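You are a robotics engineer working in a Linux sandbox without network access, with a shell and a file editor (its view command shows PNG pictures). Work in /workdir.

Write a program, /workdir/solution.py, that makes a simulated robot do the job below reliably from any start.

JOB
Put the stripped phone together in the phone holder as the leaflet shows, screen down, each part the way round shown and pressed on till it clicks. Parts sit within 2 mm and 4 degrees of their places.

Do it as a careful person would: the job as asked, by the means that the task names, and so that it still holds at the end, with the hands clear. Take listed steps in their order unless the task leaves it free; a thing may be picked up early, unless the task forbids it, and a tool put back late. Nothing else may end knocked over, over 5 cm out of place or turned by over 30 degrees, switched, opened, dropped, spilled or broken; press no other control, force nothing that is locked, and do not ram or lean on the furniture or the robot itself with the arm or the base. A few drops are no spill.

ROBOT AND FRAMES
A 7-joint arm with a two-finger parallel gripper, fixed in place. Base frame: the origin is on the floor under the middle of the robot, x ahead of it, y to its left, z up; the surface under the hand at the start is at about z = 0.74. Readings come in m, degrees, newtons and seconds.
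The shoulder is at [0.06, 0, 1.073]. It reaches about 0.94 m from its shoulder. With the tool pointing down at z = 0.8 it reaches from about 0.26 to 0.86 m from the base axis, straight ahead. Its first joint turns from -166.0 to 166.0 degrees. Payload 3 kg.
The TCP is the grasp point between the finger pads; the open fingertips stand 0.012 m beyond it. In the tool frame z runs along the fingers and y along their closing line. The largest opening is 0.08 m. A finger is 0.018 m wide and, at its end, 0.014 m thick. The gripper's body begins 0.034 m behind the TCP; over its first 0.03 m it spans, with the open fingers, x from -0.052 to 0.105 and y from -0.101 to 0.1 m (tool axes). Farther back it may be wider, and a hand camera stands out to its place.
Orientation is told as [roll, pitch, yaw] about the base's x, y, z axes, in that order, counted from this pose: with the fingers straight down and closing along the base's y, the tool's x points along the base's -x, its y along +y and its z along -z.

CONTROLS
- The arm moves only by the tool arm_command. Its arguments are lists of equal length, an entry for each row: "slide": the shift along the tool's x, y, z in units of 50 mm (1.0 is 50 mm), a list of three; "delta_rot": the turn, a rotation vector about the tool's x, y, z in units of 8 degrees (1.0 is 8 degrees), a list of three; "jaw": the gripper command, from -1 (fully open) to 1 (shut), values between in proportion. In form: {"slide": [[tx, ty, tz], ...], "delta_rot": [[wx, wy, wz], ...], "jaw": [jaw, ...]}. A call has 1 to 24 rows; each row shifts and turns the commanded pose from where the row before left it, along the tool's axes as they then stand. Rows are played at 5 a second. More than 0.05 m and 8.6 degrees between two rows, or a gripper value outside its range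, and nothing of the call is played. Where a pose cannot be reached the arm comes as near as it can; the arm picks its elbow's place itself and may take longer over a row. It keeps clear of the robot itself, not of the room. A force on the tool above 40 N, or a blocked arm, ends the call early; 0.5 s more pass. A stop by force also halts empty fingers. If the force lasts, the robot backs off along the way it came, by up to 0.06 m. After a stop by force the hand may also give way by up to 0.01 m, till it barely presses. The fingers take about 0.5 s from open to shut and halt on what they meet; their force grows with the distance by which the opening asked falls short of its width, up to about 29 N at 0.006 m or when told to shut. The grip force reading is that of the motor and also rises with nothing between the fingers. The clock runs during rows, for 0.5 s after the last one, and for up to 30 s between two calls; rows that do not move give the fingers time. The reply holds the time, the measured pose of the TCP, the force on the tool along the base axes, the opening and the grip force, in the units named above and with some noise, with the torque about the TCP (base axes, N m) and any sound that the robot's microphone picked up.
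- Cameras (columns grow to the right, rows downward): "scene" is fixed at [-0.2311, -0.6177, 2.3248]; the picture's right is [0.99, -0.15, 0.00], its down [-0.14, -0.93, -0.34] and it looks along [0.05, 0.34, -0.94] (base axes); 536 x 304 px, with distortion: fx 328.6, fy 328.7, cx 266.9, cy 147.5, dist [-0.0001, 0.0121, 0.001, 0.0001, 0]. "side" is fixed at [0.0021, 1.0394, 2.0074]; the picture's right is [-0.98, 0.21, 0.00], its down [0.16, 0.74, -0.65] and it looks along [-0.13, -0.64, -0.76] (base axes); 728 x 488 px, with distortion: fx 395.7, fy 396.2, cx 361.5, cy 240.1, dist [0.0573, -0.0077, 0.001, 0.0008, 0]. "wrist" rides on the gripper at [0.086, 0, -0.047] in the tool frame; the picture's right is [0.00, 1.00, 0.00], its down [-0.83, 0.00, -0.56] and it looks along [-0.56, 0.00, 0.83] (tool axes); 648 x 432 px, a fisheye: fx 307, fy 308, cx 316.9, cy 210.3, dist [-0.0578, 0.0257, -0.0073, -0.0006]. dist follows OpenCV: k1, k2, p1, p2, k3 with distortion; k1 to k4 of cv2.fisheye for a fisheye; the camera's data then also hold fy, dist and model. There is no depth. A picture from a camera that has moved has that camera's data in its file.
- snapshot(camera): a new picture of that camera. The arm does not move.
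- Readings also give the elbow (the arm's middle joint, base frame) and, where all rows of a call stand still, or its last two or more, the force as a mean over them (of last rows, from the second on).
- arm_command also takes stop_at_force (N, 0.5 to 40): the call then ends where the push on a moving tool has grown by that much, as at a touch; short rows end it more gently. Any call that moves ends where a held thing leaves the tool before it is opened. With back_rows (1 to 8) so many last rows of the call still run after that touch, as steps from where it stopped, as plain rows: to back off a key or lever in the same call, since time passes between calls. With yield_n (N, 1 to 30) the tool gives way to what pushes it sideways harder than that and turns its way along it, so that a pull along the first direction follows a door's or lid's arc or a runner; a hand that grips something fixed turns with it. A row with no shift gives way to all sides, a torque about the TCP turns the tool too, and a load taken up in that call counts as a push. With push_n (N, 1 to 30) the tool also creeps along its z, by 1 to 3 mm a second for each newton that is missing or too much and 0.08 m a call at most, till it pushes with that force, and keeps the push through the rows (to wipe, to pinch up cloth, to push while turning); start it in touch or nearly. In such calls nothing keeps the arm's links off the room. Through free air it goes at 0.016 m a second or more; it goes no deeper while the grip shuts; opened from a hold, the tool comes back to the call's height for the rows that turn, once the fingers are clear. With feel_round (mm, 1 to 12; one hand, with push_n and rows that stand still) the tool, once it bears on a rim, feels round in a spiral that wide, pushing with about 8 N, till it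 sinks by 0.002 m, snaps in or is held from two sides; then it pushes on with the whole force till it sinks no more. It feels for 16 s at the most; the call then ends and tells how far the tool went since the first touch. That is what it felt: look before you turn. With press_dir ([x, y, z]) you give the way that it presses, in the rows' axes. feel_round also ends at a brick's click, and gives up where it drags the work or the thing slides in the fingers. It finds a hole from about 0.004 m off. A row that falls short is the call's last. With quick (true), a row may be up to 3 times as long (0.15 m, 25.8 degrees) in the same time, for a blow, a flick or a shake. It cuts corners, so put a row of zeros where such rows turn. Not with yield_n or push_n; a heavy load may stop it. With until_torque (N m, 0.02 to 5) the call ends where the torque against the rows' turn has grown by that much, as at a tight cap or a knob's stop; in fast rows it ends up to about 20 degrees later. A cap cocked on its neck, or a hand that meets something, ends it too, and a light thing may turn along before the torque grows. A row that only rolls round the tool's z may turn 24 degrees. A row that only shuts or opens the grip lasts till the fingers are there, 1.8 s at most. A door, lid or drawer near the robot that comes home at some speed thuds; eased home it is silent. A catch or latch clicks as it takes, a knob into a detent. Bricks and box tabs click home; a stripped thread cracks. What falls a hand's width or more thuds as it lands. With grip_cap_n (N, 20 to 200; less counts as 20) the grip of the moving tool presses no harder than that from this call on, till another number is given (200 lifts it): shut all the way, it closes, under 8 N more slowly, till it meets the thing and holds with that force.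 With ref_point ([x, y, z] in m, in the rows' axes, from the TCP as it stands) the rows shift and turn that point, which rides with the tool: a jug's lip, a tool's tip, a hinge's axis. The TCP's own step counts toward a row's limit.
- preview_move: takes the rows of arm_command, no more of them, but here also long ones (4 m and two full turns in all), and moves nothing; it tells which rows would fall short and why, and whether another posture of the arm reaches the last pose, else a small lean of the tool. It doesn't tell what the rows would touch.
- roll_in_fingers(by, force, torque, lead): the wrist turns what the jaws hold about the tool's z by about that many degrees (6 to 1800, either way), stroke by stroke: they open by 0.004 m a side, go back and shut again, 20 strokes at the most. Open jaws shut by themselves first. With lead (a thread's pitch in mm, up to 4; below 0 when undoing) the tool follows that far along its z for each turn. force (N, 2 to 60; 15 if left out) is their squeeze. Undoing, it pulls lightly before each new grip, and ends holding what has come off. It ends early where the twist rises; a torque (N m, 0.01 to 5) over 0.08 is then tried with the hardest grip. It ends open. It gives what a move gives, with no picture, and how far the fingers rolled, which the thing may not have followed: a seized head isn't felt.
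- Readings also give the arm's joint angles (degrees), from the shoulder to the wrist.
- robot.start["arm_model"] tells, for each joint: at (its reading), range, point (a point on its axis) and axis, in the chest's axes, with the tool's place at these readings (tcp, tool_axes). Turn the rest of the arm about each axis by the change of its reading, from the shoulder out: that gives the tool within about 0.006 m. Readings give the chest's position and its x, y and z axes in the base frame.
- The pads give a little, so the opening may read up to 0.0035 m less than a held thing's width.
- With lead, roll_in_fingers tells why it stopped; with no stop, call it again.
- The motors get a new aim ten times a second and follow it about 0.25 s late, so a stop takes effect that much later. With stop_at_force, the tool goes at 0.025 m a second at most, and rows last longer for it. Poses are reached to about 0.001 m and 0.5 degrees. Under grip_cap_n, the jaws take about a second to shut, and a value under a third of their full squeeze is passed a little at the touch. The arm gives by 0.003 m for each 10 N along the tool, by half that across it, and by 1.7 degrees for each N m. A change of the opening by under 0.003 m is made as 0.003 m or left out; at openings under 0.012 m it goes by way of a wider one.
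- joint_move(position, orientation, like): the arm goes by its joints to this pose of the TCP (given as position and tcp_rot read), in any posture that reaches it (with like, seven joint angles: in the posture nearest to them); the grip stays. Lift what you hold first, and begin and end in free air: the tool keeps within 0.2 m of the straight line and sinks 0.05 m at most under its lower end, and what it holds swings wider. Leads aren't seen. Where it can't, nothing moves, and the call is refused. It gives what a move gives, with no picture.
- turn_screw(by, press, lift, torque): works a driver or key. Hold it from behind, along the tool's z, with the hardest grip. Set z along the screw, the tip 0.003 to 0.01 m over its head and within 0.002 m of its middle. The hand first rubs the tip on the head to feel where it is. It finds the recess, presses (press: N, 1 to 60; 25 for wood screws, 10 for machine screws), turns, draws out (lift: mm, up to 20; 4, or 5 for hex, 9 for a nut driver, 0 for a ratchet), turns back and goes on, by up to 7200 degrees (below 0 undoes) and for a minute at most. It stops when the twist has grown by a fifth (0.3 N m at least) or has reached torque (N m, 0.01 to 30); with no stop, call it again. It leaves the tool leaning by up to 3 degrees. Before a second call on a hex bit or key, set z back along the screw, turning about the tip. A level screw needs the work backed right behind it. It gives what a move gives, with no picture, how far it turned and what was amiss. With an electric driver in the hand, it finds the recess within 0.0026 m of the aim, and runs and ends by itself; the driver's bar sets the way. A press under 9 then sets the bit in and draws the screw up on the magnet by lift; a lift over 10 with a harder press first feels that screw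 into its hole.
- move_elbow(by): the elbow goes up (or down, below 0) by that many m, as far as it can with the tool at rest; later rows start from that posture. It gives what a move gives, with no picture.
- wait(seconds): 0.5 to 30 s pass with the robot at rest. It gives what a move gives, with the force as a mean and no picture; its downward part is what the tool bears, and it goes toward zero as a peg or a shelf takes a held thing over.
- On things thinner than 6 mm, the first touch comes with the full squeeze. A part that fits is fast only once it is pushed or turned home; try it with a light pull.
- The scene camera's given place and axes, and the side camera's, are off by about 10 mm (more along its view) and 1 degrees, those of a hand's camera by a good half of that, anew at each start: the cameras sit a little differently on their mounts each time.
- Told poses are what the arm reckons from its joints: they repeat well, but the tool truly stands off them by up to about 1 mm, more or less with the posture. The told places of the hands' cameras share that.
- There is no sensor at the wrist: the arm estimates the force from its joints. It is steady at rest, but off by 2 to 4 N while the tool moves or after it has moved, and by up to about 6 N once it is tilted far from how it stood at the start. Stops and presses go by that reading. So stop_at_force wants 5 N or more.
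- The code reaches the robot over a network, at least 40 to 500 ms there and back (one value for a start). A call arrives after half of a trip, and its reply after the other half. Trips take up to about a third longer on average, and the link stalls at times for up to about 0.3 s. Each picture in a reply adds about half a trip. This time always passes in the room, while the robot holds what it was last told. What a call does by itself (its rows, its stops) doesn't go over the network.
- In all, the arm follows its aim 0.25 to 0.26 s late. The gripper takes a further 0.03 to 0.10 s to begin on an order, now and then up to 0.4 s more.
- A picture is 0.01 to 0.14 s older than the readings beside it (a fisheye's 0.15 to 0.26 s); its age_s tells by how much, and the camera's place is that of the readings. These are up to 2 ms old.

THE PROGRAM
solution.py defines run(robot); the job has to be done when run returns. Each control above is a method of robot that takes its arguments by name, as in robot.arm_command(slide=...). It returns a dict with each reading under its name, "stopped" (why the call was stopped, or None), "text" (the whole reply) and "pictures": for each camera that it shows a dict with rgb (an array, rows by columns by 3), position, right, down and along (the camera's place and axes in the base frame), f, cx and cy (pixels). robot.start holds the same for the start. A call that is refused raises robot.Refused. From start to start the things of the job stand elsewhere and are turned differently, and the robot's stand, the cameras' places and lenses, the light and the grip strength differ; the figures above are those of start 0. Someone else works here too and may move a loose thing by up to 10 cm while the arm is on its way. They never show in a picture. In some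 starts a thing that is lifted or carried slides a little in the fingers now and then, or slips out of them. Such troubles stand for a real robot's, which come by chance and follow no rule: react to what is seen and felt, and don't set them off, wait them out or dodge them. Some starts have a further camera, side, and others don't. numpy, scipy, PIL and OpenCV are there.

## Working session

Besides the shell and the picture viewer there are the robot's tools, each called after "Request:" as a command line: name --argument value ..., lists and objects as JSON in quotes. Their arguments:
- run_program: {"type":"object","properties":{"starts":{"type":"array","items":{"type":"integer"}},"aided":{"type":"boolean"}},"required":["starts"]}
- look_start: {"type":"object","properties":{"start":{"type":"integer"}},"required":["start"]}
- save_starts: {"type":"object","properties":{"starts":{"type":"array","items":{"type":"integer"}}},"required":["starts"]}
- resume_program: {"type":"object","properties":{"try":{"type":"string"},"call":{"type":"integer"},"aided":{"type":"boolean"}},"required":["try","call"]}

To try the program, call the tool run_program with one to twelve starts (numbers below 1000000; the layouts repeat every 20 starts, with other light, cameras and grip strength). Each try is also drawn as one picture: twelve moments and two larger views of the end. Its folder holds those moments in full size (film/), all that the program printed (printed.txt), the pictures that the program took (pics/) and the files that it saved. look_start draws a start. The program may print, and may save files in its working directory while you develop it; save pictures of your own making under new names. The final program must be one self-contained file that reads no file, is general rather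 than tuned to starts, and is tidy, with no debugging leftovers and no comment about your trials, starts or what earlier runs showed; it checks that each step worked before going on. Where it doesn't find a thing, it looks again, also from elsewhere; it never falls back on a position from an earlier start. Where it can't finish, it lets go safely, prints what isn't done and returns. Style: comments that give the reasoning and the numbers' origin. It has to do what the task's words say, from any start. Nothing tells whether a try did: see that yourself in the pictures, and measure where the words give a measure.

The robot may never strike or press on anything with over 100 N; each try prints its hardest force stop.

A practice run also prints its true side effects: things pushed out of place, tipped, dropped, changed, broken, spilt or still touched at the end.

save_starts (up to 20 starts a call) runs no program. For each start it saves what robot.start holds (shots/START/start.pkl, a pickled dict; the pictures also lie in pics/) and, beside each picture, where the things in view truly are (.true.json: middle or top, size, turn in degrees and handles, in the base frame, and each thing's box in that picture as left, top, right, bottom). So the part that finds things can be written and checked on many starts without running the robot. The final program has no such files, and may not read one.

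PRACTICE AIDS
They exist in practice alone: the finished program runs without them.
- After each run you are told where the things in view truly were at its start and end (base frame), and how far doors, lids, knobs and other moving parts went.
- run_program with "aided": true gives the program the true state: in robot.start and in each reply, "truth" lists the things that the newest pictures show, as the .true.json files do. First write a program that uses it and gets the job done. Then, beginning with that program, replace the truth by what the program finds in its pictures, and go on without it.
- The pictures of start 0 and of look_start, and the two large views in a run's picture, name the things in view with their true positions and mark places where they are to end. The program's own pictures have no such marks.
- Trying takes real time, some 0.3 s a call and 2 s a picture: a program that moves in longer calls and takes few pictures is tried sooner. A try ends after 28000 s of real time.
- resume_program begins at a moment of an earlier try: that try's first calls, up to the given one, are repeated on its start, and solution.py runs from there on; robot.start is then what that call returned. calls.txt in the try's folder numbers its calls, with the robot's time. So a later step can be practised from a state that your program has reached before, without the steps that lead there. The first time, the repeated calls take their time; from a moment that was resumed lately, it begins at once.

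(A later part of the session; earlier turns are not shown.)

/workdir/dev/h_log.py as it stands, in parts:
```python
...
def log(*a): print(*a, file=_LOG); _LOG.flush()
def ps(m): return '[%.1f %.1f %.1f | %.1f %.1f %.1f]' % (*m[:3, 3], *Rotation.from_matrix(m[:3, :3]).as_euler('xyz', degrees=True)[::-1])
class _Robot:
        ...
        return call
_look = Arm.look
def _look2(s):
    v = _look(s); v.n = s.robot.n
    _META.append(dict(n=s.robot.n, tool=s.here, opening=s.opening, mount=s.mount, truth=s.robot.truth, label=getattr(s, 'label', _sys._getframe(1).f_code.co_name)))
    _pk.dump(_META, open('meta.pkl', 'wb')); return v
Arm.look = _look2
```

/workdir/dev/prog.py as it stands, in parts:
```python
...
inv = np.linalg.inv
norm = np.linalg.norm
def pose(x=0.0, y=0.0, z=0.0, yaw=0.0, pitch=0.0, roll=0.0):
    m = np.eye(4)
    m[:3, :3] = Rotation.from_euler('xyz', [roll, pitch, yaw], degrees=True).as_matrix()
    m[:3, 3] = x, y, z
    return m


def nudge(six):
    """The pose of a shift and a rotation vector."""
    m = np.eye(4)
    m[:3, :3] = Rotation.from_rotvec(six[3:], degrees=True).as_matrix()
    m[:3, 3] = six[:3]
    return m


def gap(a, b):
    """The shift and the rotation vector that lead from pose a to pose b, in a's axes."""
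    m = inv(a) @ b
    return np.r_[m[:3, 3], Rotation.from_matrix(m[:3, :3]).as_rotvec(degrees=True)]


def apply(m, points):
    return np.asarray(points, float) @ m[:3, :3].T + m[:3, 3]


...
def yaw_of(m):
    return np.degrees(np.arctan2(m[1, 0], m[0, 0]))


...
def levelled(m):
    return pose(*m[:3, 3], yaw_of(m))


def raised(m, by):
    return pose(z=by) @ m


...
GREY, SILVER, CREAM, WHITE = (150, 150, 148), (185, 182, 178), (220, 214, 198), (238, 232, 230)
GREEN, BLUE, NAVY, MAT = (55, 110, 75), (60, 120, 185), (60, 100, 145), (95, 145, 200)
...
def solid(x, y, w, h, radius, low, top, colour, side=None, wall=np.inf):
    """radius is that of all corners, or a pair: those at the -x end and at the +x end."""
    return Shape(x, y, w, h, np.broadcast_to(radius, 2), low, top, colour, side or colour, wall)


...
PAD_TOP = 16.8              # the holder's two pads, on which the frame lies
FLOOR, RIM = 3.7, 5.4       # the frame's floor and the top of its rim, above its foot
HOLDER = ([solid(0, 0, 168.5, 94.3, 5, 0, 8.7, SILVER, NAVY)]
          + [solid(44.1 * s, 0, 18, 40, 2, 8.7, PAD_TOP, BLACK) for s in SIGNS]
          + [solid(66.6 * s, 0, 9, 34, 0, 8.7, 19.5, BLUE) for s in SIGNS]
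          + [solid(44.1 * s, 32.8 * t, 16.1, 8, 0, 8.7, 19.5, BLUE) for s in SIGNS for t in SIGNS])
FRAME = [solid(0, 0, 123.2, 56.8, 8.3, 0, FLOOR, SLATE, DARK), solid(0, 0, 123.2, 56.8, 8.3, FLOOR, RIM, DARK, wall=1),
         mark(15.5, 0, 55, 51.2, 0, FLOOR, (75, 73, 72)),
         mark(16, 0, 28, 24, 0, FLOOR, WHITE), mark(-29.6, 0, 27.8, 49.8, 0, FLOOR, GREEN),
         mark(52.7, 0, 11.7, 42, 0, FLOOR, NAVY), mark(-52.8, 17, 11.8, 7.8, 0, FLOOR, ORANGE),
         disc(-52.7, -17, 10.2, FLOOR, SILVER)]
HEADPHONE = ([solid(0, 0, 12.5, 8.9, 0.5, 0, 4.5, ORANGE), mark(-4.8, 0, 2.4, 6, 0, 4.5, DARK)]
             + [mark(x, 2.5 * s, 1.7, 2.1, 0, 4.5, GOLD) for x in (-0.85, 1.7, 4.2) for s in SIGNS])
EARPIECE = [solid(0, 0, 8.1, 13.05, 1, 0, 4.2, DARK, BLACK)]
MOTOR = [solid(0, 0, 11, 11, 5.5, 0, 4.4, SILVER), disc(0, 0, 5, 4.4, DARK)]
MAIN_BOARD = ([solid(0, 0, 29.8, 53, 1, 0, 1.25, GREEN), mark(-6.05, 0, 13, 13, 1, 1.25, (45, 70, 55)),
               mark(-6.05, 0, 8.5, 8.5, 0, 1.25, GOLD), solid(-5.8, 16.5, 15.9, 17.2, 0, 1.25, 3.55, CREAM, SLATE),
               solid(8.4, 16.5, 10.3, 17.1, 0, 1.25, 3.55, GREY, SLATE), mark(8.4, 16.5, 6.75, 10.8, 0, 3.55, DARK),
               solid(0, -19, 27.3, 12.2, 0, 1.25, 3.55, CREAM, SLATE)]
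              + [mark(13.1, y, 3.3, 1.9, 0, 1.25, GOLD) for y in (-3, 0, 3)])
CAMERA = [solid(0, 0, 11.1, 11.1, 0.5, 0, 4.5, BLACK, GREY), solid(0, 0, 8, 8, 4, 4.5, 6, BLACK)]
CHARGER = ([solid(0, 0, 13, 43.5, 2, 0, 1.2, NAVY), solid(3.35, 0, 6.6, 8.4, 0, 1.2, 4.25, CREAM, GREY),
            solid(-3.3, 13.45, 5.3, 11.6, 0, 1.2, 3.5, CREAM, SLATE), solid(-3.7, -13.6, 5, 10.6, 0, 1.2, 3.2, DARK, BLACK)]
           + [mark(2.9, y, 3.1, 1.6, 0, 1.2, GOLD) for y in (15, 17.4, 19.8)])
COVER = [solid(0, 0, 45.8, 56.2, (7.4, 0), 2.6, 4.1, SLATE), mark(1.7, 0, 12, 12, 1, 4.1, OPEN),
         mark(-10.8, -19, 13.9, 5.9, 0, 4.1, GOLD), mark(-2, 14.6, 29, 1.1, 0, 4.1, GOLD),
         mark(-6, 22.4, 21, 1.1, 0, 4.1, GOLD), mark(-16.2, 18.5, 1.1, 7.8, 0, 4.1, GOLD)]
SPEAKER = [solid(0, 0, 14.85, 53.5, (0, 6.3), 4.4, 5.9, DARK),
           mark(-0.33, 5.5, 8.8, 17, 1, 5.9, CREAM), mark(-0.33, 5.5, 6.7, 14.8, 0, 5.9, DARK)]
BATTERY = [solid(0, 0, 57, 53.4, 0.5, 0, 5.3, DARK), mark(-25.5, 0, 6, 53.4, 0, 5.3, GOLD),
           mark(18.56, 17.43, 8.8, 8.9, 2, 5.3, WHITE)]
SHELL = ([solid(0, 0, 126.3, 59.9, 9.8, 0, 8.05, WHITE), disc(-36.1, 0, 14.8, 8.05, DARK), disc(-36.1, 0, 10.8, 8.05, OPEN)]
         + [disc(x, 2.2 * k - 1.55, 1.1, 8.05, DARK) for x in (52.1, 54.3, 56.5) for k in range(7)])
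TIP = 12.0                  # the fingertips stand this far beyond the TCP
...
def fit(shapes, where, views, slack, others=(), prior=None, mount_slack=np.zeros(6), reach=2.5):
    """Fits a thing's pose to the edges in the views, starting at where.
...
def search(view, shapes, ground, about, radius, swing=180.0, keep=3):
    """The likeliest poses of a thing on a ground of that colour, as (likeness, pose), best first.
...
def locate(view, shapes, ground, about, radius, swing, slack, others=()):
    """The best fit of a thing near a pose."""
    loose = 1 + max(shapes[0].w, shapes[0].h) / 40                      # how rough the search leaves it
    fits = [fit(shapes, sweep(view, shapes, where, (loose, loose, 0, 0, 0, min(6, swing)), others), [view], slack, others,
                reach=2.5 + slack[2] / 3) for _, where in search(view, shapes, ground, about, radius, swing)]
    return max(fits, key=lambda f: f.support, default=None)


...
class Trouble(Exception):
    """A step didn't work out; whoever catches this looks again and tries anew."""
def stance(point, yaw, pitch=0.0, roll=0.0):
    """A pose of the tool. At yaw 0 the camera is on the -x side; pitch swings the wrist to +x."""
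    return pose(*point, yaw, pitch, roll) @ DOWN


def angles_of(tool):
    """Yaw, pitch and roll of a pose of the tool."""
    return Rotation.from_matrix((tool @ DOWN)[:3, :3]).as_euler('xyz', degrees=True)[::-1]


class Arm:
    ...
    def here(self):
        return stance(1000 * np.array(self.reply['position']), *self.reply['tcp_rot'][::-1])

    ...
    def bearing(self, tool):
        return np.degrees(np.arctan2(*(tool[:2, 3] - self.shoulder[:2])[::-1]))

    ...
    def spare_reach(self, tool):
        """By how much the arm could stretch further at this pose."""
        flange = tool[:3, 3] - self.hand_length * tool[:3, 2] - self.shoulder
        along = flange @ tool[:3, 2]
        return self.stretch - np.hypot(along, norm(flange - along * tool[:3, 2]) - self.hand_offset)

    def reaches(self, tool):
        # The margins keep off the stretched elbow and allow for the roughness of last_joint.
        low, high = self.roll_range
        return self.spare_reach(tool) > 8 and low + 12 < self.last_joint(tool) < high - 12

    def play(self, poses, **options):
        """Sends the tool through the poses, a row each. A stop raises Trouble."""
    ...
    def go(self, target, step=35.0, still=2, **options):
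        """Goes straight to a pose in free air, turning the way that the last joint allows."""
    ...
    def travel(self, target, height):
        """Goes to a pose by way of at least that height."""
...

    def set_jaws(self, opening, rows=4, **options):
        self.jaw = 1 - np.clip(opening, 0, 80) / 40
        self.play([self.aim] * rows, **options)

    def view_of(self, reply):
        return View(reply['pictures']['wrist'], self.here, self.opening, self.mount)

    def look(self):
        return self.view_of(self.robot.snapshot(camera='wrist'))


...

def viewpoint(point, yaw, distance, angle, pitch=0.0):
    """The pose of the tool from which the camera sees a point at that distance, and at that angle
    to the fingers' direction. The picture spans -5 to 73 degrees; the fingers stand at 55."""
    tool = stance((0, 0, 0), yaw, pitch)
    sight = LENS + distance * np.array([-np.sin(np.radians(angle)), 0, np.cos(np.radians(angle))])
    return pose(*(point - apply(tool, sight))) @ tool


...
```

```bash
cd /workdir && cat > dev/build.py <<'EOF'
import glob,sys,re
t=''.join(open(f).read() for f in sorted(glob.glob('/workdir/src/*.py')))
clean=''.join(l for l in t.splitlines(True) if not l.rstrip().endswith('#dbg'))
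open('/workdir/dev/prog.py','w').write(clean)
if len(sys.argv)>1:
    if sys.argv[1]=='-': open('/workdir/solution.py','w').write(clean)
    else: open('/workdir/solution.py','w').write(t+''.join(open(f).read() for f in sys.argv[1:]))
EOF
cat >> src/b_models.py <<'EOF'


SMALL_REST = [solid(0, 0, 170, 250, 4, 0, 3, CREAM)]
PEDESTAL = 10.8             # the rests bear their parts this high above the mat

# The parts in the leaflet's order.
#   seat      where its foot belongs: x and y in the frame, and z above the frame's floor
#   turn      the hand's yaw against the part: 180 grips it across the phone, 90 along it
#   tip       the fingertips' height above its foot
#   period    the turn after which it looks the same again (0: it is round)
#   spread    the opening of the fingers that press it, wide so that a large part goes down level
#   pressed   the height above the floor at which those fingers rest on it once it is home
#   slot      its place on the small rest, for the parts too small to tell apart from afar
Part = namedtuple('Part', 'name shapes seat turn tip period spread pressed slot')
PARTS = [Part('frame', FRAME, (0, 0, -FLOOR), 180, -2.0, 360, 0, 0.0, None),
         Part('headphone module', HEADPHONE, (-53.5, 17, 0), 90, 0.3, 360, 0, 4.5, (21, -92)),
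         Part('earpiece', EARPIECE, (-53, 0, 0), 90, 0.3, 180, 0, 4.2, (-21, -92)),
         Part('coin motor', MOTOR, (-53, -17, 0), 90, 0.3, 0, 0, 4.4, (-63, -92)),
         Part('main board', MAIN_BOARD, (-30, 0, 0), 180, -1.0, 360, 24, 3.5, None),
         Part('camera', CAMERA, (-36, 0, 1.2), 180, 0.8, 90, 0, 7.2, (63, -92)),
         Part('charging board', CHARGER, (53, 0, 0), 180, -1.0, 360, 0, 4.2, None),
         Part('inner cover', COVER, (-37.7, 0, 1.7), 180, 0.3, 360, 24, 5.8, None),
         Part('loudspeaker', SPEAKER, (53.3, 0, 0), 180, 1.5, 360, 0, 5.9, None),
         Part('battery', BATTERY, (16, 0, 0), 180, 1.0, 360, 0, 5.3, None),
         Part('back shell', SHELL, (0, 0, -1), 180, 1.0, 360, 24, 7.1, None)]
EOF
python - <<'EOF'
import re
t=open('/workdir/src/d_arm.py').read()
t=t.replace("def viewpoint(point, yaw, distance, angle, pitch=0.0):","def viewpoint(point, distance, angle, yaw, pitch=0.0, roll=0.0):").replace("tool = stance((0, 0, 0), yaw, pitch)","tool = stance((0, 0, 0), yaw, pitch, roll)")
t=t.replace("""    def set_jaws(self""","""    def settle(self, target):
        \"\"\"Goes to a pose, and comes anew from above while friction leaves the tool beside it.\"\"\"
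        self.go(target)
        for k in range(6):
            if norm(self.here[:2, 3] - target[:2, 3]) < 0.35:
                break
            self.go(pose(2 * np.cos(2.4 * k), 2 * np.sin(2.4 * k), 6) @ target, still=0)
            self.go(target)

    def sink(self, by):
        \"\"\"Goes down in rows of 0.5 mm, slow enough to meet something rigid, and comes to rest.\"\"\"
        rows = int(np.ceil(by / 0.5))
        self.play([raised(self.aim, -by * min(k / rows, 1)) for k in range(1, rows + 3)])

    def set_jaws(self""")
open('/workdir/src/d_arm.py','w').write(t)
EOF
cat > src/e_job.py <<'EOF'


# --------------------------------------------------------------------------------------
# The job
# --------------------------------------------------------------------------------------

TABLE = 740.0
MOUNT_SLACK = np.array([6, 6, 10, 0.7, 0.7, 0.7])
Grip = namedtuple('Grip', 'tool turn width opening')


def top_of(part):
    return max(s.top for s in part.shapes)


def length_of(part):
    return max(part.shapes[0].w, part.shapes[0].h)


class Job:
    def __init__(self, robot):
        self.arm = Arm(robot)
        self.holder = self.frame = self.rest = None
        self.last_seen = {}
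        self.done = []

    @property
    def clear(self):
        """The height of the TCP at which what it holds passes over everything on the mat."""
        return self.holder[2, 3] + 46 + TIP

    def find_holder(self):
        arm = self.arm
        view = arm.view_of(arm.robot.start)
        for _, where in search(view, HOLDER, MAT, pose(400, 0, TABLE), 600, 90):
            arm.travel(viewpoint(where[:3, 3], 350, 25, arm.bearing(where)), TABLE + 310)
            found = locate(arm.look(), HOLDER, MAT, where, 60, 15, (15, 15, 15, 3, 3, 8))
            if found and found.support > 0.6:
                holder = levelled(found.pose)
                self.holder = holder if holder[:2, 1] @ holder[:2, 3] > 0 else holder @ pose(yaw=180)
                return
        raise Trouble('the holder is not to be found')

    def calibrate(self):
        arm, rough = self.arm, self.holder
        views, seen = [], []

        def disagreement(x):
            holder, mount = rough @ pose(*x[:4]), nudge(x[4:])
            return np.concatenate([gap(holder, v.told @ mount @ s) for v, s in zip(views, seen)] + [0.3 * x[4:] / MOUNT_SLACK])

        for turn, distance, angle, pitch in ((90, 190, 25, 0), (45, 150, 28, 0), (90, 130, 30, 20), (135, 160, 22, -20),
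                                             (180, 170, 35, 25), (180, 140, 30, 0), (225, 150, 28, 0)):
            tool = viewpoint(apply(self.holder, (0, 0, PAD_TOP)), distance, angle, yaw_of(rough) + turn, pitch)
            if not arm.reaches(tool):
                continue
            arm.travel(tool, 0)
            view = arm.look()
            found = locate(view, HOLDER, MAT, self.holder, 25, 8, (10, 10, 15, 3, 3, 5))
            if found and found.support > 0.7:
                views.append(view)
                seen.append(inv(view.camera) @ found.pose)
                x = least_squares(disagreement, np.zeros(10)).x
                self.holder, arm.mount = rough @ pose(*x[:4]), nudge(x[4:])
        for v in views:
            v.camera = v.told @ arm.mount
        found = fit(HOLDER, self.holder, views, (5, 5, 5, 0, 0, 2), mount_slack=MOUNT_SLACK)
        self.holder, arm.mount = found.pose, arm.mount @ found.mount
        self.frame = raised(self.holder, PAD_TOP)
        log('holder', ps(self.holder), 'mount', gap(np.eye(4), arm.mount), 'support %.2f' % found.support, len(views))  #dbg

    def seat(self, part):
        return self.frame @ pose(*part.seat) @ pose(z=FLOOR)

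    def scenery(self):
        return [(HOLDER, self.holder)] + [(p.shapes, self.seat(p)) for p in self.done]

    def overview(self, x, y):
        self.arm.travel(viewpoint(apply(self.holder, (x, y, 0)), 270, 22, yaw_of(self.holder) + 180), self.clear)
        return self.arm.look()

    def hints(self, part):
        if part.name in self.last_seen:
            yield self.last_seen[part.name]
        side = 235 if length_of(part) > 56.5 else -235
        if part.slot:
            found = locate(self.overview(side, -15), SMALL_REST, MAT, self.holder @ pose(side, -15), 120, 60, (5, 5, 0.5, 0.3, 0.3, 4))
            if found and found.support > 0.6:
                self.rest = levelled(found.pose)
                yield self.rest @ pose(*part.slot, PEDESTAL)
        for x, y in ((side, -15), (0, -15), (-side, -15)):
            about = self.holder @ pose(x, y, PEDESTAL)
            for _, where in search(self.overview(x, y), part.shapes, CREAM, about, 170, part.period / 2):
                yield where

    def plan_grip(self, part, where):
        arm, body = self.arm, part.shapes[0]
        tip = part.tip if where[2, 3] > self.holder[2, 3] + PEDESTAL - 2.5 else max(part.tip, 0.5)
        ways = [(turn, 0, 0, 0) for turn in (part.turn, part.turn - 180)]
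        if length_of(part) > 40:
            ways += [(180, 0, roll, shift) for roll, shift in ((0, 4), (0, 7), (-1.5, 7), (-3, 7)) for roll, shift in ((roll, shift), (-roll, -shift))]
        ways += [(turn, pitch, 0, 0) for lean in range(0, 31, 5) for turn, pitch in ((270, lean), (90, -lean))]
        for turn, pitch, roll, shift in ways:
            width = body.h if turn % 180 == 0 else body.w
            tool = stance(where[:3, 3] + (0, 0, tip), yaw_of(where) + turn, pitch, roll) @ pose(0, shift, -TIP)
            if width < 72 and arm.reaches(tool):
                return Grip(tool, turn, width, min(80, width + 8 + 2 * abs(shift)))
        raise Trouble('the %s is out of reach' % part.name)

    def inspect(self, part, hint):
        arm = self.arm
        grip = self.plan_grip(part, hint)
        arm.jaw = 1 - max(grip.opening, 20) / 40
        arm.travel(viewpoint(hint[:3, 3], 170 if length_of(part) > 40 else 120, 18, *angles_of(grip.tool)), self.clear)
        steep = arm.look()
        slack = (3, 3, 1.5, 0.3, 0.3, 6 if part.period else 0)
        found = locate(steep, part.shapes, CREAM, hint, 16, min(20, part.period / 2), slack)
        log('  steep', found and (ps(found.pose), '%.2f' % found.support))  #dbg
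        if not found or found.support < 0.5:
            return None
        grip = self.plan_grip(part, found.pose)
        arm.jaw = 1 - grip.opening / 40
        arm.settle(raised(grip.tool, 24))
        near = arm.look()
        found = fit(part.shapes, found.pose, [steep, near], slack, reach=4)
        alone = fit(part.shapes, found.pose, [near], (0.1, 0.1, 0.1, 0, 0, 0))
        log('  both', ps(found.pose), '%.2f %.2f' % (found.support, alone.support), found.doubt)  #dbg
        return found.pose if alone.support > 0.4 else None

    def pick(self, part):
        arm = self.arm
        where = next((w for w in (self.inspect(part, h) for h in self.hints(part)) if w is not None), None)
        if where is None:
            raise Trouble('the %s is not to be found' % part.name)
        self.last_seen[part.name] = where
        grip = self.plan_grip(part, where)
        log('  grip', grip.turn, angles_of(grip.tool)[1:], 'spare %.0f' % arm.spare_reach(grip.tool))  #dbg
        arm.settle(raised(grip.tool, top_of(part) - part.tip + 3))
        arm.go(grip.tool, step=1.5)
        arm.set_jaws(0, rows=8, grip_cap_n=20)
        held = inv(arm.here) @ where
        ideal = inv(stance((0, 0, 0), grip.turn, angles_of(grip.tool)[1]))
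        log('  gripped %.1f of %.1f, %.0f N, load %.0f' % (arm.opening, grip.width, arm.reply['grip_force'], arm.load), gap(grip.tool, arm.here))  #dbg
        if not -2.5 < arm.opening - grip.width < 1:
            raise Trouble('the %s is not between the fingers' % part.name)
        held = pose(held[0, 3], 0, held[2, 3]) @ ideal
        self.in_hand(part, held, 'gripped')
        arm.go(raised(arm.aim, 9), step=3, still=0)
        arm.travel(arm.aim, self.clear)
        self.in_hand(part, held, 'lifted')
        return grip, held

    def in_hand(self, part, held, label):
        arm = self.arm
        arm.label, arm.extra = label, dict(held=held, part=part.name, frame=self.frame, holder=self.holder)  #dbg
        view = arm.look()
        found = fit(part.shapes, arm.here @ held, [view], (1, 1, 0.3, 1, 1, 1))
        log('  %s' % label, gap(arm.here @ held, found.pose), '%.2f' % found.support, 'opening %.1f' % arm.opening)  #dbg
        return view

    def set_down(self, grip, target):
        arm = self.arm
        arm.settle(raised(target, 7))
        arm.sink(2.5)
        idle = arm.load
        while arm.load < idle + 4 and arm.aim[2, 3] > target[2, 3] - 3:
            arm.sink(1)
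        log('  down', gap(target, arm.here), 'load %.1f' % (arm.load - idle))  #dbg
        arm.set_jaws(grip.width + 4)
        arm.go(raised(arm.here, 20), step=5, still=0)

    def press(self, part):
        arm, seat = self.arm, self.seat(part)
        floor = self.frame[2, 3] + FLOOR
        arm.set_jaws(part.spread)
        arm.settle(stance([*seat[:2, 3], floor + part.pressed + TIP + 6], yaw_of(seat) + part.turn))
        arm.sink(2)
        idle, clicks = arm.load, arm.clicks
        trace = ''  #dbg
        while arm.load - idle < (8 if arm.clicks > clicks or not part.pressed else 32) and arm.here[2, 3] > floor + part.pressed + TIP - 2:
            arm.sink(1)
            trace += '%.1f:%.0f%s ' % (arm.here[2, 3] - TIP - floor - part.pressed, arm.load - idle, '*' * (arm.clicks - clicks))  #dbg
        log('  press', trace)  #dbg
        proud = arm.here[2, 3] - TIP - floor - part.pressed
        arm.go(raised(arm.here, 20), step=5, still=0)
        return proud

    def mount_part(self, part):
        arm = self.arm
        log('====', part.name, arm.robot.n)  #dbg
        while True:
            grip, held = self.pick(part)
            if (grip.turn - part.turn) % 180 == 0 and abs(angles_of(grip.tool)[1]) < 1:
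                break
            spot = self.holder @ pose(0, -105)
            target = spot @ inv(held)
            arm.travel(raised(target, 20), self.clear)
            self.set_down(grip, target)
            self.last_seen[part.name] = spot
        target = self.seat(part) @ inv(held)
        arm.travel(raised(target, 16), self.clear)
        view = self.in_hand(part, held, 'hover')
        found = fit(HOLDER, self.holder, [view], (1, 1, 0.1, 0, 0, 0.5), self.scenery()[1:] + [(part.shapes, arm.here @ held)])
        log('  holder at hover', gap(self.holder, found.pose), '%.2f' % found.support, found.count)  #dbg
        self.set_down(grip, target)
        proud = self.press(part)
        arm.jaw = 0
        arm.travel(viewpoint(self.seat(part)[:3, 3], 130, 22, yaw_of(self.frame) + part.turn), self.clear)
        arm.label = 'check'  #dbg
        found = fit(part.shapes, self.seat(part), [arm.look()], (1, 1, 0.1, 0.1, 0.1, 3 if part.period else 0), self.scenery())
        log('  RESULT', part.name, 'proud %.1f' % proud, gap(self.seat(part), found.pose)[[0, 1, 5]], '%.2f' % found.support, 'clicks', arm.clicks)  #dbg
        if not self.done:
            self.frame = pose(*found.pose[:2, 3], self.frame[2, 3] + proud, yaw_of(found.pose))
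        self.done.append(part)


def run(robot):
    job = Job(robot)
    job.find_holder()
    job.calibrate()
    for part in PARTS:
        job.mount_part(part)
    job.arm.go(raised(job.arm.aim, 120))
EOF
python - <<'EOF'
t=open('/workdir/dev/h_log.py').read()
t=t[:t.index('_look = Arm.look')]+'''_look = Arm.look
def _look2(s):
    v = _look(s); v.n = s.robot.n
    _META.append(dict(n=s.robot.n, tool=s.here, opening=s.opening, mount=s.mount, truth=s.robot.truth, label=s.__dict__.pop('label', _sys._getframe(1).f_code.co_name), part=_STATE.get('part'), extra=s.__dict__.pop('extra', {})))
    _pk.dump(_META, open('meta.pkl', 'wb')); return v
Arm.look = _look2
_STATE = {}
_mp = Job.mount_part
def _mp2(s, part):
    _STATE['part'] = part.name; return _mp(s, part)
Job.mount_part = _mp2
_run = run
def run(robot):
    robot = _Robot(robot)
    try: _run(robot)
    except Exception: log(_tb.format_exc()); print('EXC', _tb.format_exc().splitlines()[-1])
    log('calls', robot.n, 'time %.0f' % (_time.time() - _T0))
'''
open('/workdir/dev/h_log.py','w').write(t)
EOF
python dev/build.py dev/h_log.py && python -c "import ast;ast.parse(open('solution.py').read())"
```

```text
(no output)
```

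Request:
run_program --starts '[0,1,2,9,17,14]' --aided true

```text
start 0: the program ran to its end; ended at 824 s after 658 calls; force stops 0; side effects: none; picture: runs/015_start0/film.png
truly, at the start (base frame, m): phone frame middle [0.456, -0.368, 0.754], turned -65.0 degrees; coin motor middle [0.449, 0.208, 0.753], turned -88.0 degrees; grilled earpiece middle [0.451, 0.166, 0.753], turned -88.0 degrees; headphone module middle [0.452, 0.124, 0.753], turned -88.0 degrees; phone main board middle [0.532, 0.193, 0.753], turned -88.0 degrees; square camera middle [0.454, 0.082, 0.754], turned -88.0 degrees; narrow charging board middle [0.535, 0.108, 0.753], turned -88.0 degrees; inner cover middle [0.624, 0.191, 0.753], turned -88.0 degrees; long loudspeaker middle [0.627, 0.111, 0.754], turned -88.0 degrees; flat battery middle [0.539, -0.329, 0.754], turned -65.0 degrees; phone back shell middle [0.622, -0.29, 0.755], turned -65.0 degrees; large parts rest middle [0.539, -0.329, 0.749], turned -65.0 degrees; phone leaflet middle [0.849, -0.094, 0.873], turned -93.0 degrees; small parts rest middle [0.543, 0.148, 0.748], turned -88.0 degrees
truly, at the end (base frame, m): phone frame middle [0.578, -0.085, 0.76], turned -90.0 degrees; phone main board middle [0.578, -0.055, 0.762], turned -90.0 degrees; square camera middle [0.578, -0.049, 0.765], turned -91.0 degrees; narrow charging board middle [0.578, -0.138, 0.763], turned -91.0 degrees; inner cover middle [0.578, -0.048, 0.765], turned -90.0 degrees; long loudspeaker middle [0.578, -0.139, 0.764], turned -90.0 degrees; flat battery middle [0.578, -0.101, 0.763], turned -90.0 degrees; phone back shell middle [0.578, -0.085, 0.764], turned -90.0 degrees; small parts rest middle [0.543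, 0.148, 0.748], turned -88.0 degrees; phone leaflet middle [0.849, -0.094, 0.873], turned -93.0 degrees; large parts rest middle [0.539, -0.329, 0.749], turned -65.0 degrees; small plug middle [0.553, 0.285, 0.744], turned -90.0 degrees; blue phone middle [0.696, 0.33, 0.769], turned -90.0 degrees

start 1: the program ran to its end; ended at 350 s after 241 calls; force stops 1, the hardest at 40 N; side effects: ph motor is still touched; picture: runs/015_start1/film.png
truly, at the start (base frame, m): phone frame middle [0.553, 0.176, 0.754], turned -36.0 degrees; coin motor middle [0.199, 0.578, 0.753], turned -50.0 degrees; headphone module middle [0.253, 0.513, 0.753], turned -50.0 degrees; phone main board middle [0.273, 0.617, 0.753], turned -50.0 degrees; narrow charging board middle [0.328, 0.551, 0.753], turned -50.0 degrees; inner cover middle [0.347, 0.672, 0.753], turned -50.0 degrees; long loudspeaker middle [0.398, 0.61, 0.754], turned -50.0 degrees; flat battery middle [0.607, 0.25, 0.754], turned -36.0 degrees; phone back shell middle [0.662, 0.324, 0.755], turned -36.0 degrees; charging lead middle [0.084, 0.628, 0.742]; small plug middle [0.189, 0.663, 0.744], turned -45.0 degrees
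truly, at the end (base frame, m): phone frame middle [0.469, 0.419, 0.76], turned -45.0 degrees; coin motor middle [0.419, 0.445, 0.763], turned -45.0 degrees; phone main board middle [0.273, 0.617, 0.753], turned -50.0 degrees; square camera middle [0.279, 0.481, 0.754], turned -50.0 degrees; narrow charging board middle [0.328, 0.551, 0.753], turned -50.0 degrees; inner cover middle [0.347, 0.672, 0.753], turned -50.0 degrees; long loudspeaker middle [0.398, 0.61, 0.754], turned -50.0 degrees; flat battery middle [0.607, 0.25, 0.754], turned -36.0 degrees; phone back shell middle [0.662, 0.324, 0.755], turned -36.0 degrees; small parts rest middle [0.31, 0.588, 0.748], turned -50.0 degrees; large parts rest middle [0.607, 0.25, 0.749], turned -36.0 degrees; small plug middle [0.189, 0.663, 0.744], turned -45.0 degrees; phone leaflet middle [0.733, 0.58, 0.873], turned -58.0 degrees; charging lead middle [0.084, 0.628, 0.742]; blue phone middle [0.259, 0.796, 0.769], turned -45.0 degrees; large plug middle [0.119, 0.735, 0.744], turned -45.0 degrees
EXC <run_path>.Trouble: the arm stopped: stopped in row 4: the force on the tool passed its limit at 40 N (the readings are from after the stop); the commanded pose is now the measured one

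start 2: the program ran to its end; ended at 1086 s after 625 calls; force stops 0; side effects: none; picture: runs/015_start2/film.png
truly, at the start (base frame, m): phone frame middle [0.503, 0.145, 0.754], turned -65.0 degrees; coin motor middle [0.171, 0.481, 0.753], turned -35.0 degrees; grilled earpiece middle [0.206, 0.457, 0.753], turned -35.0 degrees; headphone module middle [0.241, 0.434, 0.753], turned -35.0 degrees; phone main board middle [0.233, 0.538, 0.753], turned -35.0 degrees; square camera middle [0.275, 0.41, 0.754], turned -35.0 degrees; narrow charging board middle [0.303, 0.49, 0.753], turned -35.0 degrees; inner cover middle [0.289, 0.612, 0.753], turned -35.0 degrees; long loudspeaker middle [0.355, 0.566, 0.754], turned -35.0 degrees; flat battery middle [0.587, 0.183, 0.754], turned -65.0 degrees; phone back shell middle [0.67, 0.222, 0.755], turned -65.0 degrees; large parts rest middle [0.587, 0.183, 0.749], turned -65.0 degrees
truly, at the end (base frame, m): phone frame middle [0.434, 0.384, 0.76], turned -45.0 degrees; phone main board middle [0.412, 0.406, 0.762], turned -45.0 degrees; square camera middle [0.408, 0.41, 0.765], turned -45.0 degrees; narrow charging board middle [0.471, 0.347, 0.763], turned -47.0 degrees; inner cover middle [0.407, 0.411, 0.765], turned -45.0 degrees; long loudspeaker middle [0.471, 0.347, 0.764], turned -45.0 degrees; flat battery middle [0.445, 0.373, 0.763], turned -45.0 degrees; phone back shell middle [0.434, 0.384, 0.764], turned -45.0 degrees; small parts rest middle [0.275, 0.521, 0.748], turned -35.0 degrees; phone leaflet middle [0.67, 0.53, 0.873], turned -36.0 degrees; large parts rest middle [0.587, 0.183, 0.749], turned -65.0 degrees; small plug middle [0.154, 0.628, 0.744], turned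 -45.0 degrees; blue phone middle [0.223, 0.761, 0.769], turned -45.0 degrees

start 9: the program ran to its end; ended at 879 s after 654 calls; force stops 0; side effects: none; picture: runs/015_start9/film.png
truly, at the start (base frame, m): phone frame middle [0.624, 0.264, 0.754], turned -53.0 degrees; phone main board middle [0.361, 0.612, 0.753], turned -61.0 degrees; narrow charging board middle [0.402, 0.538, 0.753], turned -61.0 degrees; inner cover middle [0.444, 0.652, 0.753], turned -61.0 degrees; long loudspeaker middle [0.483, 0.582, 0.754], turned -61.0 degrees; flat battery middle [0.698, 0.319, 0.754], turned -53.0 degrees; phone back shell middle [0.771, 0.374, 0.755], turned -53.0 degrees
truly, at the end (base frame, m): phone frame middle [0.575, 0.455, 0.76], turned -45.0 degrees; phone main board middle [0.554, 0.476, 0.762], turned -45.0 degrees; square camera middle [0.55, 0.48, 0.765], turned -41.0 degrees; narrow charging board middle [0.612, 0.418, 0.763], turned -46.0 degrees; inner cover middle [0.549, 0.482, 0.765], turned -45.0 degrees; long loudspeaker middle [0.613, 0.417, 0.764], turned -45.0 degrees; flat battery middle [0.586, 0.444, 0.763], turned -45.0 degrees; phone back shell middle [0.575, 0.455, 0.764], turned -45.0 degrees; small parts rest middle [0.392, 0.578, 0.748], turned -61.0 degrees; large parts rest middle [0.698, 0.319, 0.749], turned -53.0 degrees; phone leaflet middle [0.756, 0.715, 0.873], turned -36.0 degrees; small plug middle [0.295, 0.699, 0.744], turned -45.0 degrees; blue phone middle [0.365, 0.832, 0.769], turned -45.0 degrees

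start 17: the program ran to its end; ended at 974 s after 725 calls; force stops 0; side effects: none; picture: runs/015_start17/film.png
truly, at the start (base frame, m): phone frame middle [0.488, 0.357, 0.754], turned -71.0 degrees; headphone module middle [0.252, 0.643, 0.753], turned -46.0 degrees; phone main board middle [0.264, 0.748, 0.753], turned -46.0 degrees; square camera middle [0.281, 0.613, 0.754], turned -46.0 degrees; narrow charging board middle [0.324, 0.687, 0.753], turned -46.0 degrees; inner cover middle [0.333, 0.809, 0.753], turned -46.0 degrees; long loudspeaker middle [0.39, 0.751, 0.754], turned -46.0 degrees; flat battery middle [0.575, 0.387, 0.754], turned -71.0 degrees; phone back shell middle [0.662, 0.418, 0.755], turned -71.0 degrees; large parts rest middle [0.575, 0.387, 0.749], turned -71.0 degrees; worn thumb stick middle [0.808, 0.321, 0.753], turned -45.0 degrees
truly, at the end (base frame, m): phone frame middle [0.469, 0.561, 0.76], turned -45.0 degrees; phone main board middle [0.448, 0.582, 0.762], turned -45.0 degrees; square camera middle [0.443, 0.587, 0.765], turned -46.0 degrees; narrow charging board middle [0.506, 0.524, 0.763], turned -44.0 degrees; inner cover middle [0.442, 0.588, 0.765], turned -45.0 degrees; long loudspeaker middle [0.506, 0.524, 0.764], turned -45.0 degrees; flat battery middle [0.48, 0.55, 0.763], turned -45.0 degrees; phone back shell middle [0.469, 0.561, 0.764], turned -45.0 degrees; small parts rest middle [0.303, 0.722, 0.748], turned -46.0 degrees; phone leaflet middle [0.661, 0.764, 0.873], turned -50.0 degrees; large parts rest middle [0.575, 0.387, 0.749], turned -71.0 degrees; small plug middle [0.189, 0.805, 0.744], turned -45.0 degrees; blue phone middle [0.258, 0.938, 0.769],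 turned -45.0 degrees

start 14: the program ran to its end; ended at 976 s after 654 calls; force stops 0; side effects: none; picture: runs/015_start14/film.png
truly, at the start (base frame, m): phone frame middle [0.632, 0.117, 0.754], turned -39.0 degrees; coin motor middle [0.223, 0.466, 0.753], turned -53.0 degrees; grilled earpiece middle [0.249, 0.432, 0.753], turned -53.0 degrees; headphone module middle [0.274, 0.399, 0.753], turned -53.0 degrees; phone main board middle [0.299, 0.501, 0.753], turned -53.0 degrees; square camera middle [0.299, 0.365, 0.754], turned -53.0 degrees; narrow charging board middle [0.351, 0.433, 0.753], turned -53.0 degrees; inner cover middle [0.376, 0.553, 0.753], turned -53.0 degrees; long loudspeaker middle [0.424, 0.488, 0.754], turned -53.0 degrees; flat battery middle [0.69, 0.188, 0.754], turned -39.0 degrees; phone back shell middle [0.749, 0.259, 0.755], turned -39.0 degrees; small parts rest middle [0.335, 0.471, 0.748], turned -53.0 degrees; large parts rest middle [0.69, 0.188, 0.749], turned -39.0 degrees
truly, at the end (base frame, m): phone frame middle [0.54, 0.349, 0.76], turned -45.0 degrees; phone main board middle [0.519, 0.37, 0.762], turned -45.0 degrees; square camera middle [0.514, 0.374, 0.765], turned -46.0 degrees; narrow charging board middle [0.577, 0.312, 0.763], turned -45.0 degrees; inner cover middle [0.513, 0.375, 0.765], turned -45.0 degrees; long loudspeaker middle [0.577, 0.311, 0.764], turned -44.0 degrees; flat battery middle [0.551, 0.338, 0.763], turned -45.0 degrees; phone back shell middle [0.54, 0.349, 0.764], turned -45.0 degrees; small parts rest middle [0.335, 0.471, 0.748], turned -53.0 degrees; phone leaflet middle [0.788, 0.514, 0.873], turned -57.0 degrees; large parts rest middle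 [0.69, 0.188, 0.749], turned -39.0 degrees; small plug middle [0.26, 0.592, 0.744], turned -45.0 degrees; blue phone middle [0.33, 0.725, 0.769], turned -45.0 degrees
```

```bash
cd /workdir/runs && cat 015_start9/log.txt | cut -c1-220; echo; tail -22 015_start1/log.txt | cut -c1-260 | head -12
```

```text
holder [575.6 454.2 739.3 | -44.9 0.0 0.0] mount [-2.69 -9.03  7.39 -0.25  0.06 -0.2 ] support 0.88 6
==== frame 17
  steep ('[624.7 263.2 750.3 | -53.3 0.2 0.2]', '0.83')
  both [624.5 263.1 750.7 | -53.3 -0.1 -0.0] 0.72 0.66 [0.02 0.01 0.03 0.09 0.03 0.02]
  grip 180 [0. 0.] spare 174
  gripped 56.0 of 56.8, 21 N, load -0 [ 0.27 -0.62  0.24  0.1   0.2  -0.1 ]
      truth phone frame [625, 265, 754] (-53.0, 2)
  gripped [-0.03  0.56  0.23  1.38  0.28 -0.07] 0.60 opening 56.0
      truth phone frame [625, 265, 763] (-53.0, 2)
  lifted [-0.11  0.68  0.33  1.5   0.32 -0.07] 0.58 opening 56.0
      truth phone frame [575, 456, 776] (-45.0, 1)
  hover [ 0.14  0.59  0.46  1.3   0.42 -0.11] 0.53 opening 56.0
  holder at hover [-0.19  0.1   0.1   0.    0.   -0.  ] 0.71 203
  down [ 0.16  0.18 -0.43 -0.1   0.2   0.  ] load 4.3
  press 3.1:0 2.3:0 1.2:1 0.5:1 0.4:3 0.4:5 0.4:7 0.3:9 
      truth phone frame [575, 455, 760] (-45.0, 0)
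  RESULT frame proud 0.3 [ 0.27  0.64 -0.04] 0.71 clicks 0
==== headphone module 90
  steep ('[322.5 514.2 748.9 | -61.2 -0.1 0.0]', '0.91')
  both [321.8 513.9 751.0 | -61.4 -0.1 -0.0] 0.73 0.87 [0.03 0.09 0.1  0.29 0.28 0.49]
  grip 90 [0. 0.] spare 220
  gripped 11.5 of 12.5, 16 N, load 1 [-0.07 -0.08 -0.79 -0.2   0.   -0.31]
      truth headphone module [321, 515, 755] (-60.0, 5)
  gripped [ 0.45  0.54 -0.04 -0.95  0.57 -0.25] 0.45 opening 11.5
      truth headphone module [321, 514, 763] (-60.0, 5)
  lifted [ 0.19 -0.18 -0.02 -0.05  0.42 -0.33] 0.26 opening 11.5
      truth headphone module [549, 505, 781] (-44.0, 3)
  hover [ 0.16  0.91  0.24 -0.26  1.29  0.11] 0.79 opening 11.2
  holder at hover [0.11 0.06 0.2  0.   0.   0.06] 0.68 307
  down [-0.63  0.09 -0.71  0.   -0.2   0.07] load 6.2
      #141 arm_command: heard: snap
  press 3.0:0 2.2:1 1.4:1 1.1:3 0.2:4* 0.1:5* -0.0:7* -0.1:9* 
      truth headphone module [549, 505, 763] (-46.0, 0)
  RESULT headphone module proud -0.1 [ 0.32 -0.54 -1.76] 0.60 clicks 1
==== earpiece 148
  steep ('[302.0 550.9 750.0 | -60.7 -0.0 -0.0]', '0.87')
  both [301.6 550.8 750.9 | -61.0 0.0 -0.0] 0.86 0.88 [0.03 0.08 0.11 0.28 0.28 0.47]
  grip 90 [0. 0.] spare 196
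  gripped 6.7 of 8.1, 31 N, load 1 [ 0.3   0.18 -0.24  0.    0.   -0.03]
      truth grilled earpiece [301, 552, 754] (-61.0, 0)
  gripped [ 0.    1.35  0.21 -0.27  0.17 -0.09] 0.70 opening 6.7
      truth grilled earpiece [301, 552, 763] (-61.0, 0)
  lifted [ 0.    1.05  0.13 -0.75  0.06 -0.02] 0.70 opening 6.7
      truth grilled earpiece [539, 493, 779] (-45.0, 0)
  hover [ 0.   -0.42 -0.06  0.08 -0.22  0.13] 0.33 opening 6.7
  holder at hover [ 0.1  -0.09  0.38  0.    0.    0.07] 0.68 270
  down [-0.04  0.18 -1.16 -0.1  -0.2   0.07] load 5.9
      #198 arm_command: heard: snap
  press 3.3:0 2.4:0 1.6:0 1.1:2 0.2:4* 0.2:5* 0.1:7* -0.0:9* 
      truth grilled earpiece [537, 493, 763] (-45.0, 0)
  RESULT earpiece proud -0.0 [ 0.3  -0.41  0.31] 0.66 clicks 2
==== coin motor 205
  steep ('[281.4 587.9 750.9 | -61.0 0.0 -0.0]', '0.81')
  both [281.6 588.0 750.5 | -61.0 0.1 -0.1] 0.78 0.75 [0.04 0.07 0.09 0.28 0.29 0.  ]
  grip 90 [0. 0.] spare 169
  gripped 9.6 of 11.0, 21 N, load 0 [ 0.17 -0.16  0.19 -0.1   0.   -0.13]
      truth coin motor [281, 588, 754] (-61.0, 0)
  gripped [ 0.09  0.86  0.15 -0.25  0.16 -0.  ] 0.85 opening 9.6
      truth coin motor [280, 588, 762] (-61.0, 0)
  lifted [ 0.02  0.47  0.2  -0.29 -0.05 -0.  ] 0.89 opening 9.9
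      truth coin motor [527, 481, 779] (-45.0, 0)
  hover [ 0.07  0.56  0.29  0.26 -0.29 -0.  ] 0.91 opening 9.9
  holder at hover [ 0.1  -0.18  0.16  0.    0.    0.04] 0.71 247
  down [-0.29  0.27 -1.79  0.   -0.2   0.17] load 4.2
      #248 arm_command: heard: snap
  press 3.0:0 2.1:0 1.2:1 1.0:3 0.2:4* 0.1:6* 0.1:8* -0.0:10* 
      truth coin motor [526, 480, 763] (-45.0, 0)
      truth grilled earpiece [538, 492, 763] (-46.0, 0)
  RESULT coin motor proud -0.0 [ 0.06 -0.28  0.  ] 0.74 clicks 3
==== main board 255
  steep ('[362.4 611.4 750.0 | -60.8 -0.3 0.1]', '0.82')
  both [362.4 611.3 750.2 | -60.9 -0.3 -0.1] 0.76 0.74 [0.04 0.01 0.04 0.09 0.1  0.08]
  grip 180 [0. 0.] spare 116
  gripped 52.2 of 53.0, 21 N, load 0 [ 0.16 -0.28  0.47 -0.1   0.1  -0.19]
      truth phone main board [362, 613, 754] (-61.0, 3)
  gripped [ 0.73  0.61  0.76 -1.3   0.21  0.16] 0.25 opening 52.2
      truth phone main board [361, 613, 763] (-61.0, 3)
  lifted [ 0.48  0.52  0.64 -0.63  0.46  0.09] 0.30 opening 52.2
      truth phone main board [554, 477, 780] (-45.0, 3)
  hover [ 1.21  0.41  0.81 -0.82 -0.67 -0.05] 0.29 opening 52.2
  holder at hover [-0.09 -0.1   0.21  0.    0.    0.01] 0.77 211
  down [ 0.04  0.22 -3.17 -0.1  -0.1   0.07] load 4.7
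      #302 arm_command: heard: snap
  press 2.6:0 1.8:0 1.0:1 0.9:3 0.8:5 0.8:6 0.7:8 0.6:10 0.7:12 0.5:13 -0.4:15* 
      truth grilled earpiece [538, 492, 763] (-45.0, 0)
      truth phone main board [554, 476, 762] (-45.0, 0)
  RESULT main board proud -0.4 [ 0.35 -0.02  0.23] 0.69 clicks 4
==== camera 306
  steep ('[342.5 477.7 749.7 | -60.9 -0.0 0.0]', '0.93')
  both [342.6 477.5 750.1 | -61.0 -0.1 0.0] 0.89 0.87 [0.06 0.04 0.09 0.29 0.27 0.45]
  grip 180 [0. 0.] spare 241
  gripped 9.6 of 11.1, 21 N, load 0 [ 0.3  -0.09  0.35  0.2   0.1   0.08]
      truth square camera [342, 478, 755] (-62.0, 2)
  gripped [-1.07  0.1   0.33 -0.17  0.14 -0.05] 0.54 opening 9.6
      truth square camera [342, 478, 764] (-62.0, 2)
  lifted [-1.42  0.12  0.12 -0.83 -0.39 -0.42] 0.96 opening 9.6
      truth square camera [550, 480, 782] (-46.0, 2)
  hover [-1.    0.18  0.21 -0.19  0.17 -0.1 ] 0.41 opening 9.6
  holder at hover [-0.05  0.02  0.33  0.    0.    0.05] 0.99 274
  down [ 0.18 -0.   -1.45  0.1   0.    0.07] load 4.7
      #349 arm_command: heard: snap
  press 3.0:-0 2.0:-0 0.9:-0 0.4:1 -0.7:2* -0.7:4* -0.8:6* -0.8:8* 
      truth coin motor [525, 480, 763] (-45.0, 0)
      truth grilled earpiece [537, 492, 763] (-45.0, 0)
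      truth square camera [549, 480, 765] (-41.0, 0)
  RESULT camera proud -0.8 [ 0.76 -1.03  0.93] 0.10 clicks 5
==== charging board 356
  steep ('[403.6 536.9 750.1 | -60.8 0.1 0.1]', '0.87')
  both [403.6 536.7 750.5 | -60.9 -0.2 -0.0] 0.79 0.77 [0.05 0.02 0.05 0.16 0.22 0.17]
  grip 180 [0. 0.] spare 160
  gripped 42.9 of 43.5, 21 N, load 2 [-0.34  0.02 -0.1   0.    0.2  -0.15]
      truth narrow charging board [403, 538, 754] (-61.0, 4)
  gripped [-0.98  0.5   0.35  1.16 -0.31  0.68] 0.54 opening 42.9
      truth narrow charging board [403, 538, 763] (-61.0, 4)
  lifted [-0.62  0.48  0.29  0.41 -0.28  0.13] 0.43 opening 42.9
      truth narrow charging board [613, 418, 779] (-45.0, 4)
  hover [-0.7   0.59  0.35  1.13  0.64  0.41] 0.42 opening 42.9
  holder at hover [-0.29 -0.16  0.13  0.    0.   -0.04] 0.73 180
  down [ 0.4   0.03 -2.8  -0.1   0.1   0.07] load 4.0
      #396 arm_command: heard: snap
  press 3.3:-0 2.4:-1 1.4:-1 0.7:2 0.6:4 0.5:5 0.5:5 0.4:7 -0.4:7* -0.4:9* 
      truth narrow charging board [612, 418, 763] (-46.0, 0)
  RESULT charging board proud -0.4 [ 0.04 -0.34 -0.79] 0.69 clicks 6
==== inner cover 401
  steep ('[445.7 651.3 749.9 | -61.0 0.3 0.0]', '0.98')
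  both [445.2 650.8 750.6 | -61.0 1.1 -0.1] 0.61 0.81 [0.04 0.02 0.05 0.11 0.12 0.08]
  grip 180 [0. 0.] spare 43
  gripped 55.7 of 56.2, 18 N, load 1 [-0.04 -0.11  0.06  0.1   0.1   0.12]
      truth inner cover [444, 653, 754] (-61.0, 3)
  gripped [ 1.08  0.73  0.64 -0.07 -0.24 -0.53] 0.54 opening 55.7
      truth inner cover [444, 653, 763] (-61.0, 3)
  lifted [ 0.93  0.56  0.77  0.41  0.38 -0.55] 0.57 opening 55.7
      truth inner cover [549, 482, 781] (-45.0, 3)
  hover [ 0.55  0.74  0.6   0.4   0.22 -0.37] 0.56 opening 55.7
  holder at hover [-0.23 -0.05 -0.1   0.    0.    0.05] 0.98 210
  down [ 0.38  0.28 -0.66 -0.1  -0.    0.17] load 4.5
      #461 arm_command: heard: snap
  press 2.9:-1 1.9:-1 1.2:-0 1.2:1 1.1:2 1.0:5 1.0:6 0.9:8 0.9:10 -0.1:10* 
      truth phone main board [553, 477, 762] (-45.0, 0)
      truth square camera [549, 481, 765] (-41.0, 0)
      truth inner cover [548, 482, 765] (-45.0, 0)
  RESULT inner cover proud -0.1 [-0.45 -0.01 -0.26] 0.77 clicks 7
==== loudspeaker 465
  steep ('[484.0 581.2 750.4 | -60.7 0.1 -0.0]', '0.99')
  both [484.0 581.2 750.4 | -60.8 0.2 -0.2] 0.99 0.99 [0.05 0.03 0.04 0.15 0.19 0.16]
  grip 180 [0. 0.] spare 80
  gripped 52.5 of 53.5, 21 N, load 1 [ 0.15  0.06  0.02  0.2   0.1  -0.06]
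      truth long loudspeaker [483, 582, 755] (-61.0, 1)
  gripped [ 0.13  0.31  0.47  0.98  0.14 -0.19] 0.93 opening 52.5
      truth long loudspeaker [483, 582, 763] (-61.0, 1)
  lifted [ 0.05  0.65  0.51  0.93  0.06 -0.02] 0.97 opening 52.5
      truth long loudspeaker [614, 418, 780] (-45.0, 1)
  hover [ 0.03  0.56  0.62  1.07  0.73 -0.05] 0.81 opening 52.5
  holder at hover [-0.45 -0.38  0.05  0.    0.   -0.02] 0.70 204
  down [ 0.04  0.32 -1.32 -0.1   0.1  -0.23] load 5.2
      #520 arm_command: heard: snap
  press 2.9:-0 2.2:0 1.2:0 1.1:2 1.0:4 0.8:6 0.7:8 0.6:10 -0.2:10* 
      truth phone main board [554, 476, 762] (-45.0, 0)
      truth square camera [549, 480, 765] (-41.0, 0)
      truth inner cover [548, 481, 765] (-45.0, 0)
      truth long loudspeaker [613, 417, 764] (-45.0, 0)
  RESULT loudspeaker proud -0.2 [ 0.39 -0.31  0.17] 0.66 clicks 8
==== battery 524
  steep ('[697.8 318.9 748.1 | -53.2 -0.1 0.2]', '0.86')
  both [698.2 318.3 749.9 | -53.2 0.1 -0.3] 0.84 0.90 [0.05 0.02 0.05 0.09 0.07 0.06]
  grip 180 [0. 0.] spare 86
  gripped 52.2 of 53.4, 20 N, load 1 [ 0.08 -0.21  0.04  0.   -0.1   0.06]
      truth flat battery [698, 319, 754] (-53.0, 1)
  gripped [ 0.29  0.59  0.53  0.74  0.05 -0.08] 0.92 opening 52.2
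      truth flat battery [698, 319, 763] (-53.0, 1)
  lifted [0.72 0.36 0.59 0.84 0.6  0.22] 0.69 opening 52.2
      truth flat battery [587, 444, 780] (-45.0, 1)
  hover [-0.16  0.55  0.05  0.8   0.   -0.15] 0.75 opening 52.2
  holder at hover [-0.2  -0.19 -0.11  0.    0.    0.03] 0.78 200
  down [-0.58  0.13 -0.74 -0.    0.1   0.07] load 5.9
      #589 arm_command: heard: snap
  press 3.4:0 2.3:0 1.3:0 0.9:2 0.8:4 0.8:6 0.8:6 0.8:8 0.7:10 -0.3:11* 
      truth square camera [550, 480, 765] (-41.0, 0)
      truth inner cover [549, 482, 765] (-45.0, 0)
      truth flat battery [586, 444, 763] (-45.0, 0)
  RESULT battery proud -0.3 [-0.1  -0.33  0.01] 0.89 clicks 9
==== back shell 593
  steep ('[772.2 373.5 749.6 | -53.3 0.0 0.0]', '1.00')
  both [771.9 373.4 749.7 | -53.3 -0.1 -0.3] 0.86 0.87 [0.03 0.02 0.04 0.1  0.03 0.02]
  grip 180 [ 0. -3.] spare 13
  gripped 58.9 of 59.9, 20 N, load 2 [ 0.18 -0.12 -0.44 -0.   -0.11 -0.15]
      truth phone back shell [766, 369, 757] (-53.0, 5)
  gripped [-0.11 -0.31  0.01 -0.11 -0.29  0.09] 0.15 opening 58.9
      truth phone back shell [767, 370, 766] (-53.0, 5)
  lifted [ 0.49 -0.24  0.1   0.04 -0.32  0.08] 0.20 opening 58.9
      truth phone back shell [576, 455, 784] (-45.0, 8)
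  hover [-0.3  -0.44  0.07  1.11 -0.07  0.23] 0.18 opening 58.9
  holder at hover [-0.22 -0.12 -0.09  0.    0.    0.08] 0.63 125
  down [-0.36 -0.45 -1.06  0.4   0.1   0.07] load 6.0
      #649 arm_command: heard: snap
  press 3.0:-0 2.0:-0 1.3:1 1.2:2 1.2:5 1.1:6 1.1:8 1.0:10 1.0:12 1.1:14 1.1:16 1.0:18 1.0:20 0.9:22 0.8:23 -0.1:24* 
      truth phone back shell [575, 455, 764] (-45.0, 0)
  RESULT back shell proud -0.1 [-0.03 -0.19  0.03] 0.83 clicks 10
calls 654 time 664

  File "solution.py", line 878, in run
    try: _run(robot)
         ~~~~^^^^^^^
  File "solution.py", line 838, in run
    job.mount_part(part)
    ~~~~~~~~~~~~~~^^^^^^
  File "solution.py", line 873, in _mp2
    _STATE['part'] = part.name; return _mp(s, part)
                                       ~~~^^^^^^^^^
  File "solution.py", line 822, in mount_part
    proud = self.press(part)
  File "solution.py", line 797, in press
```

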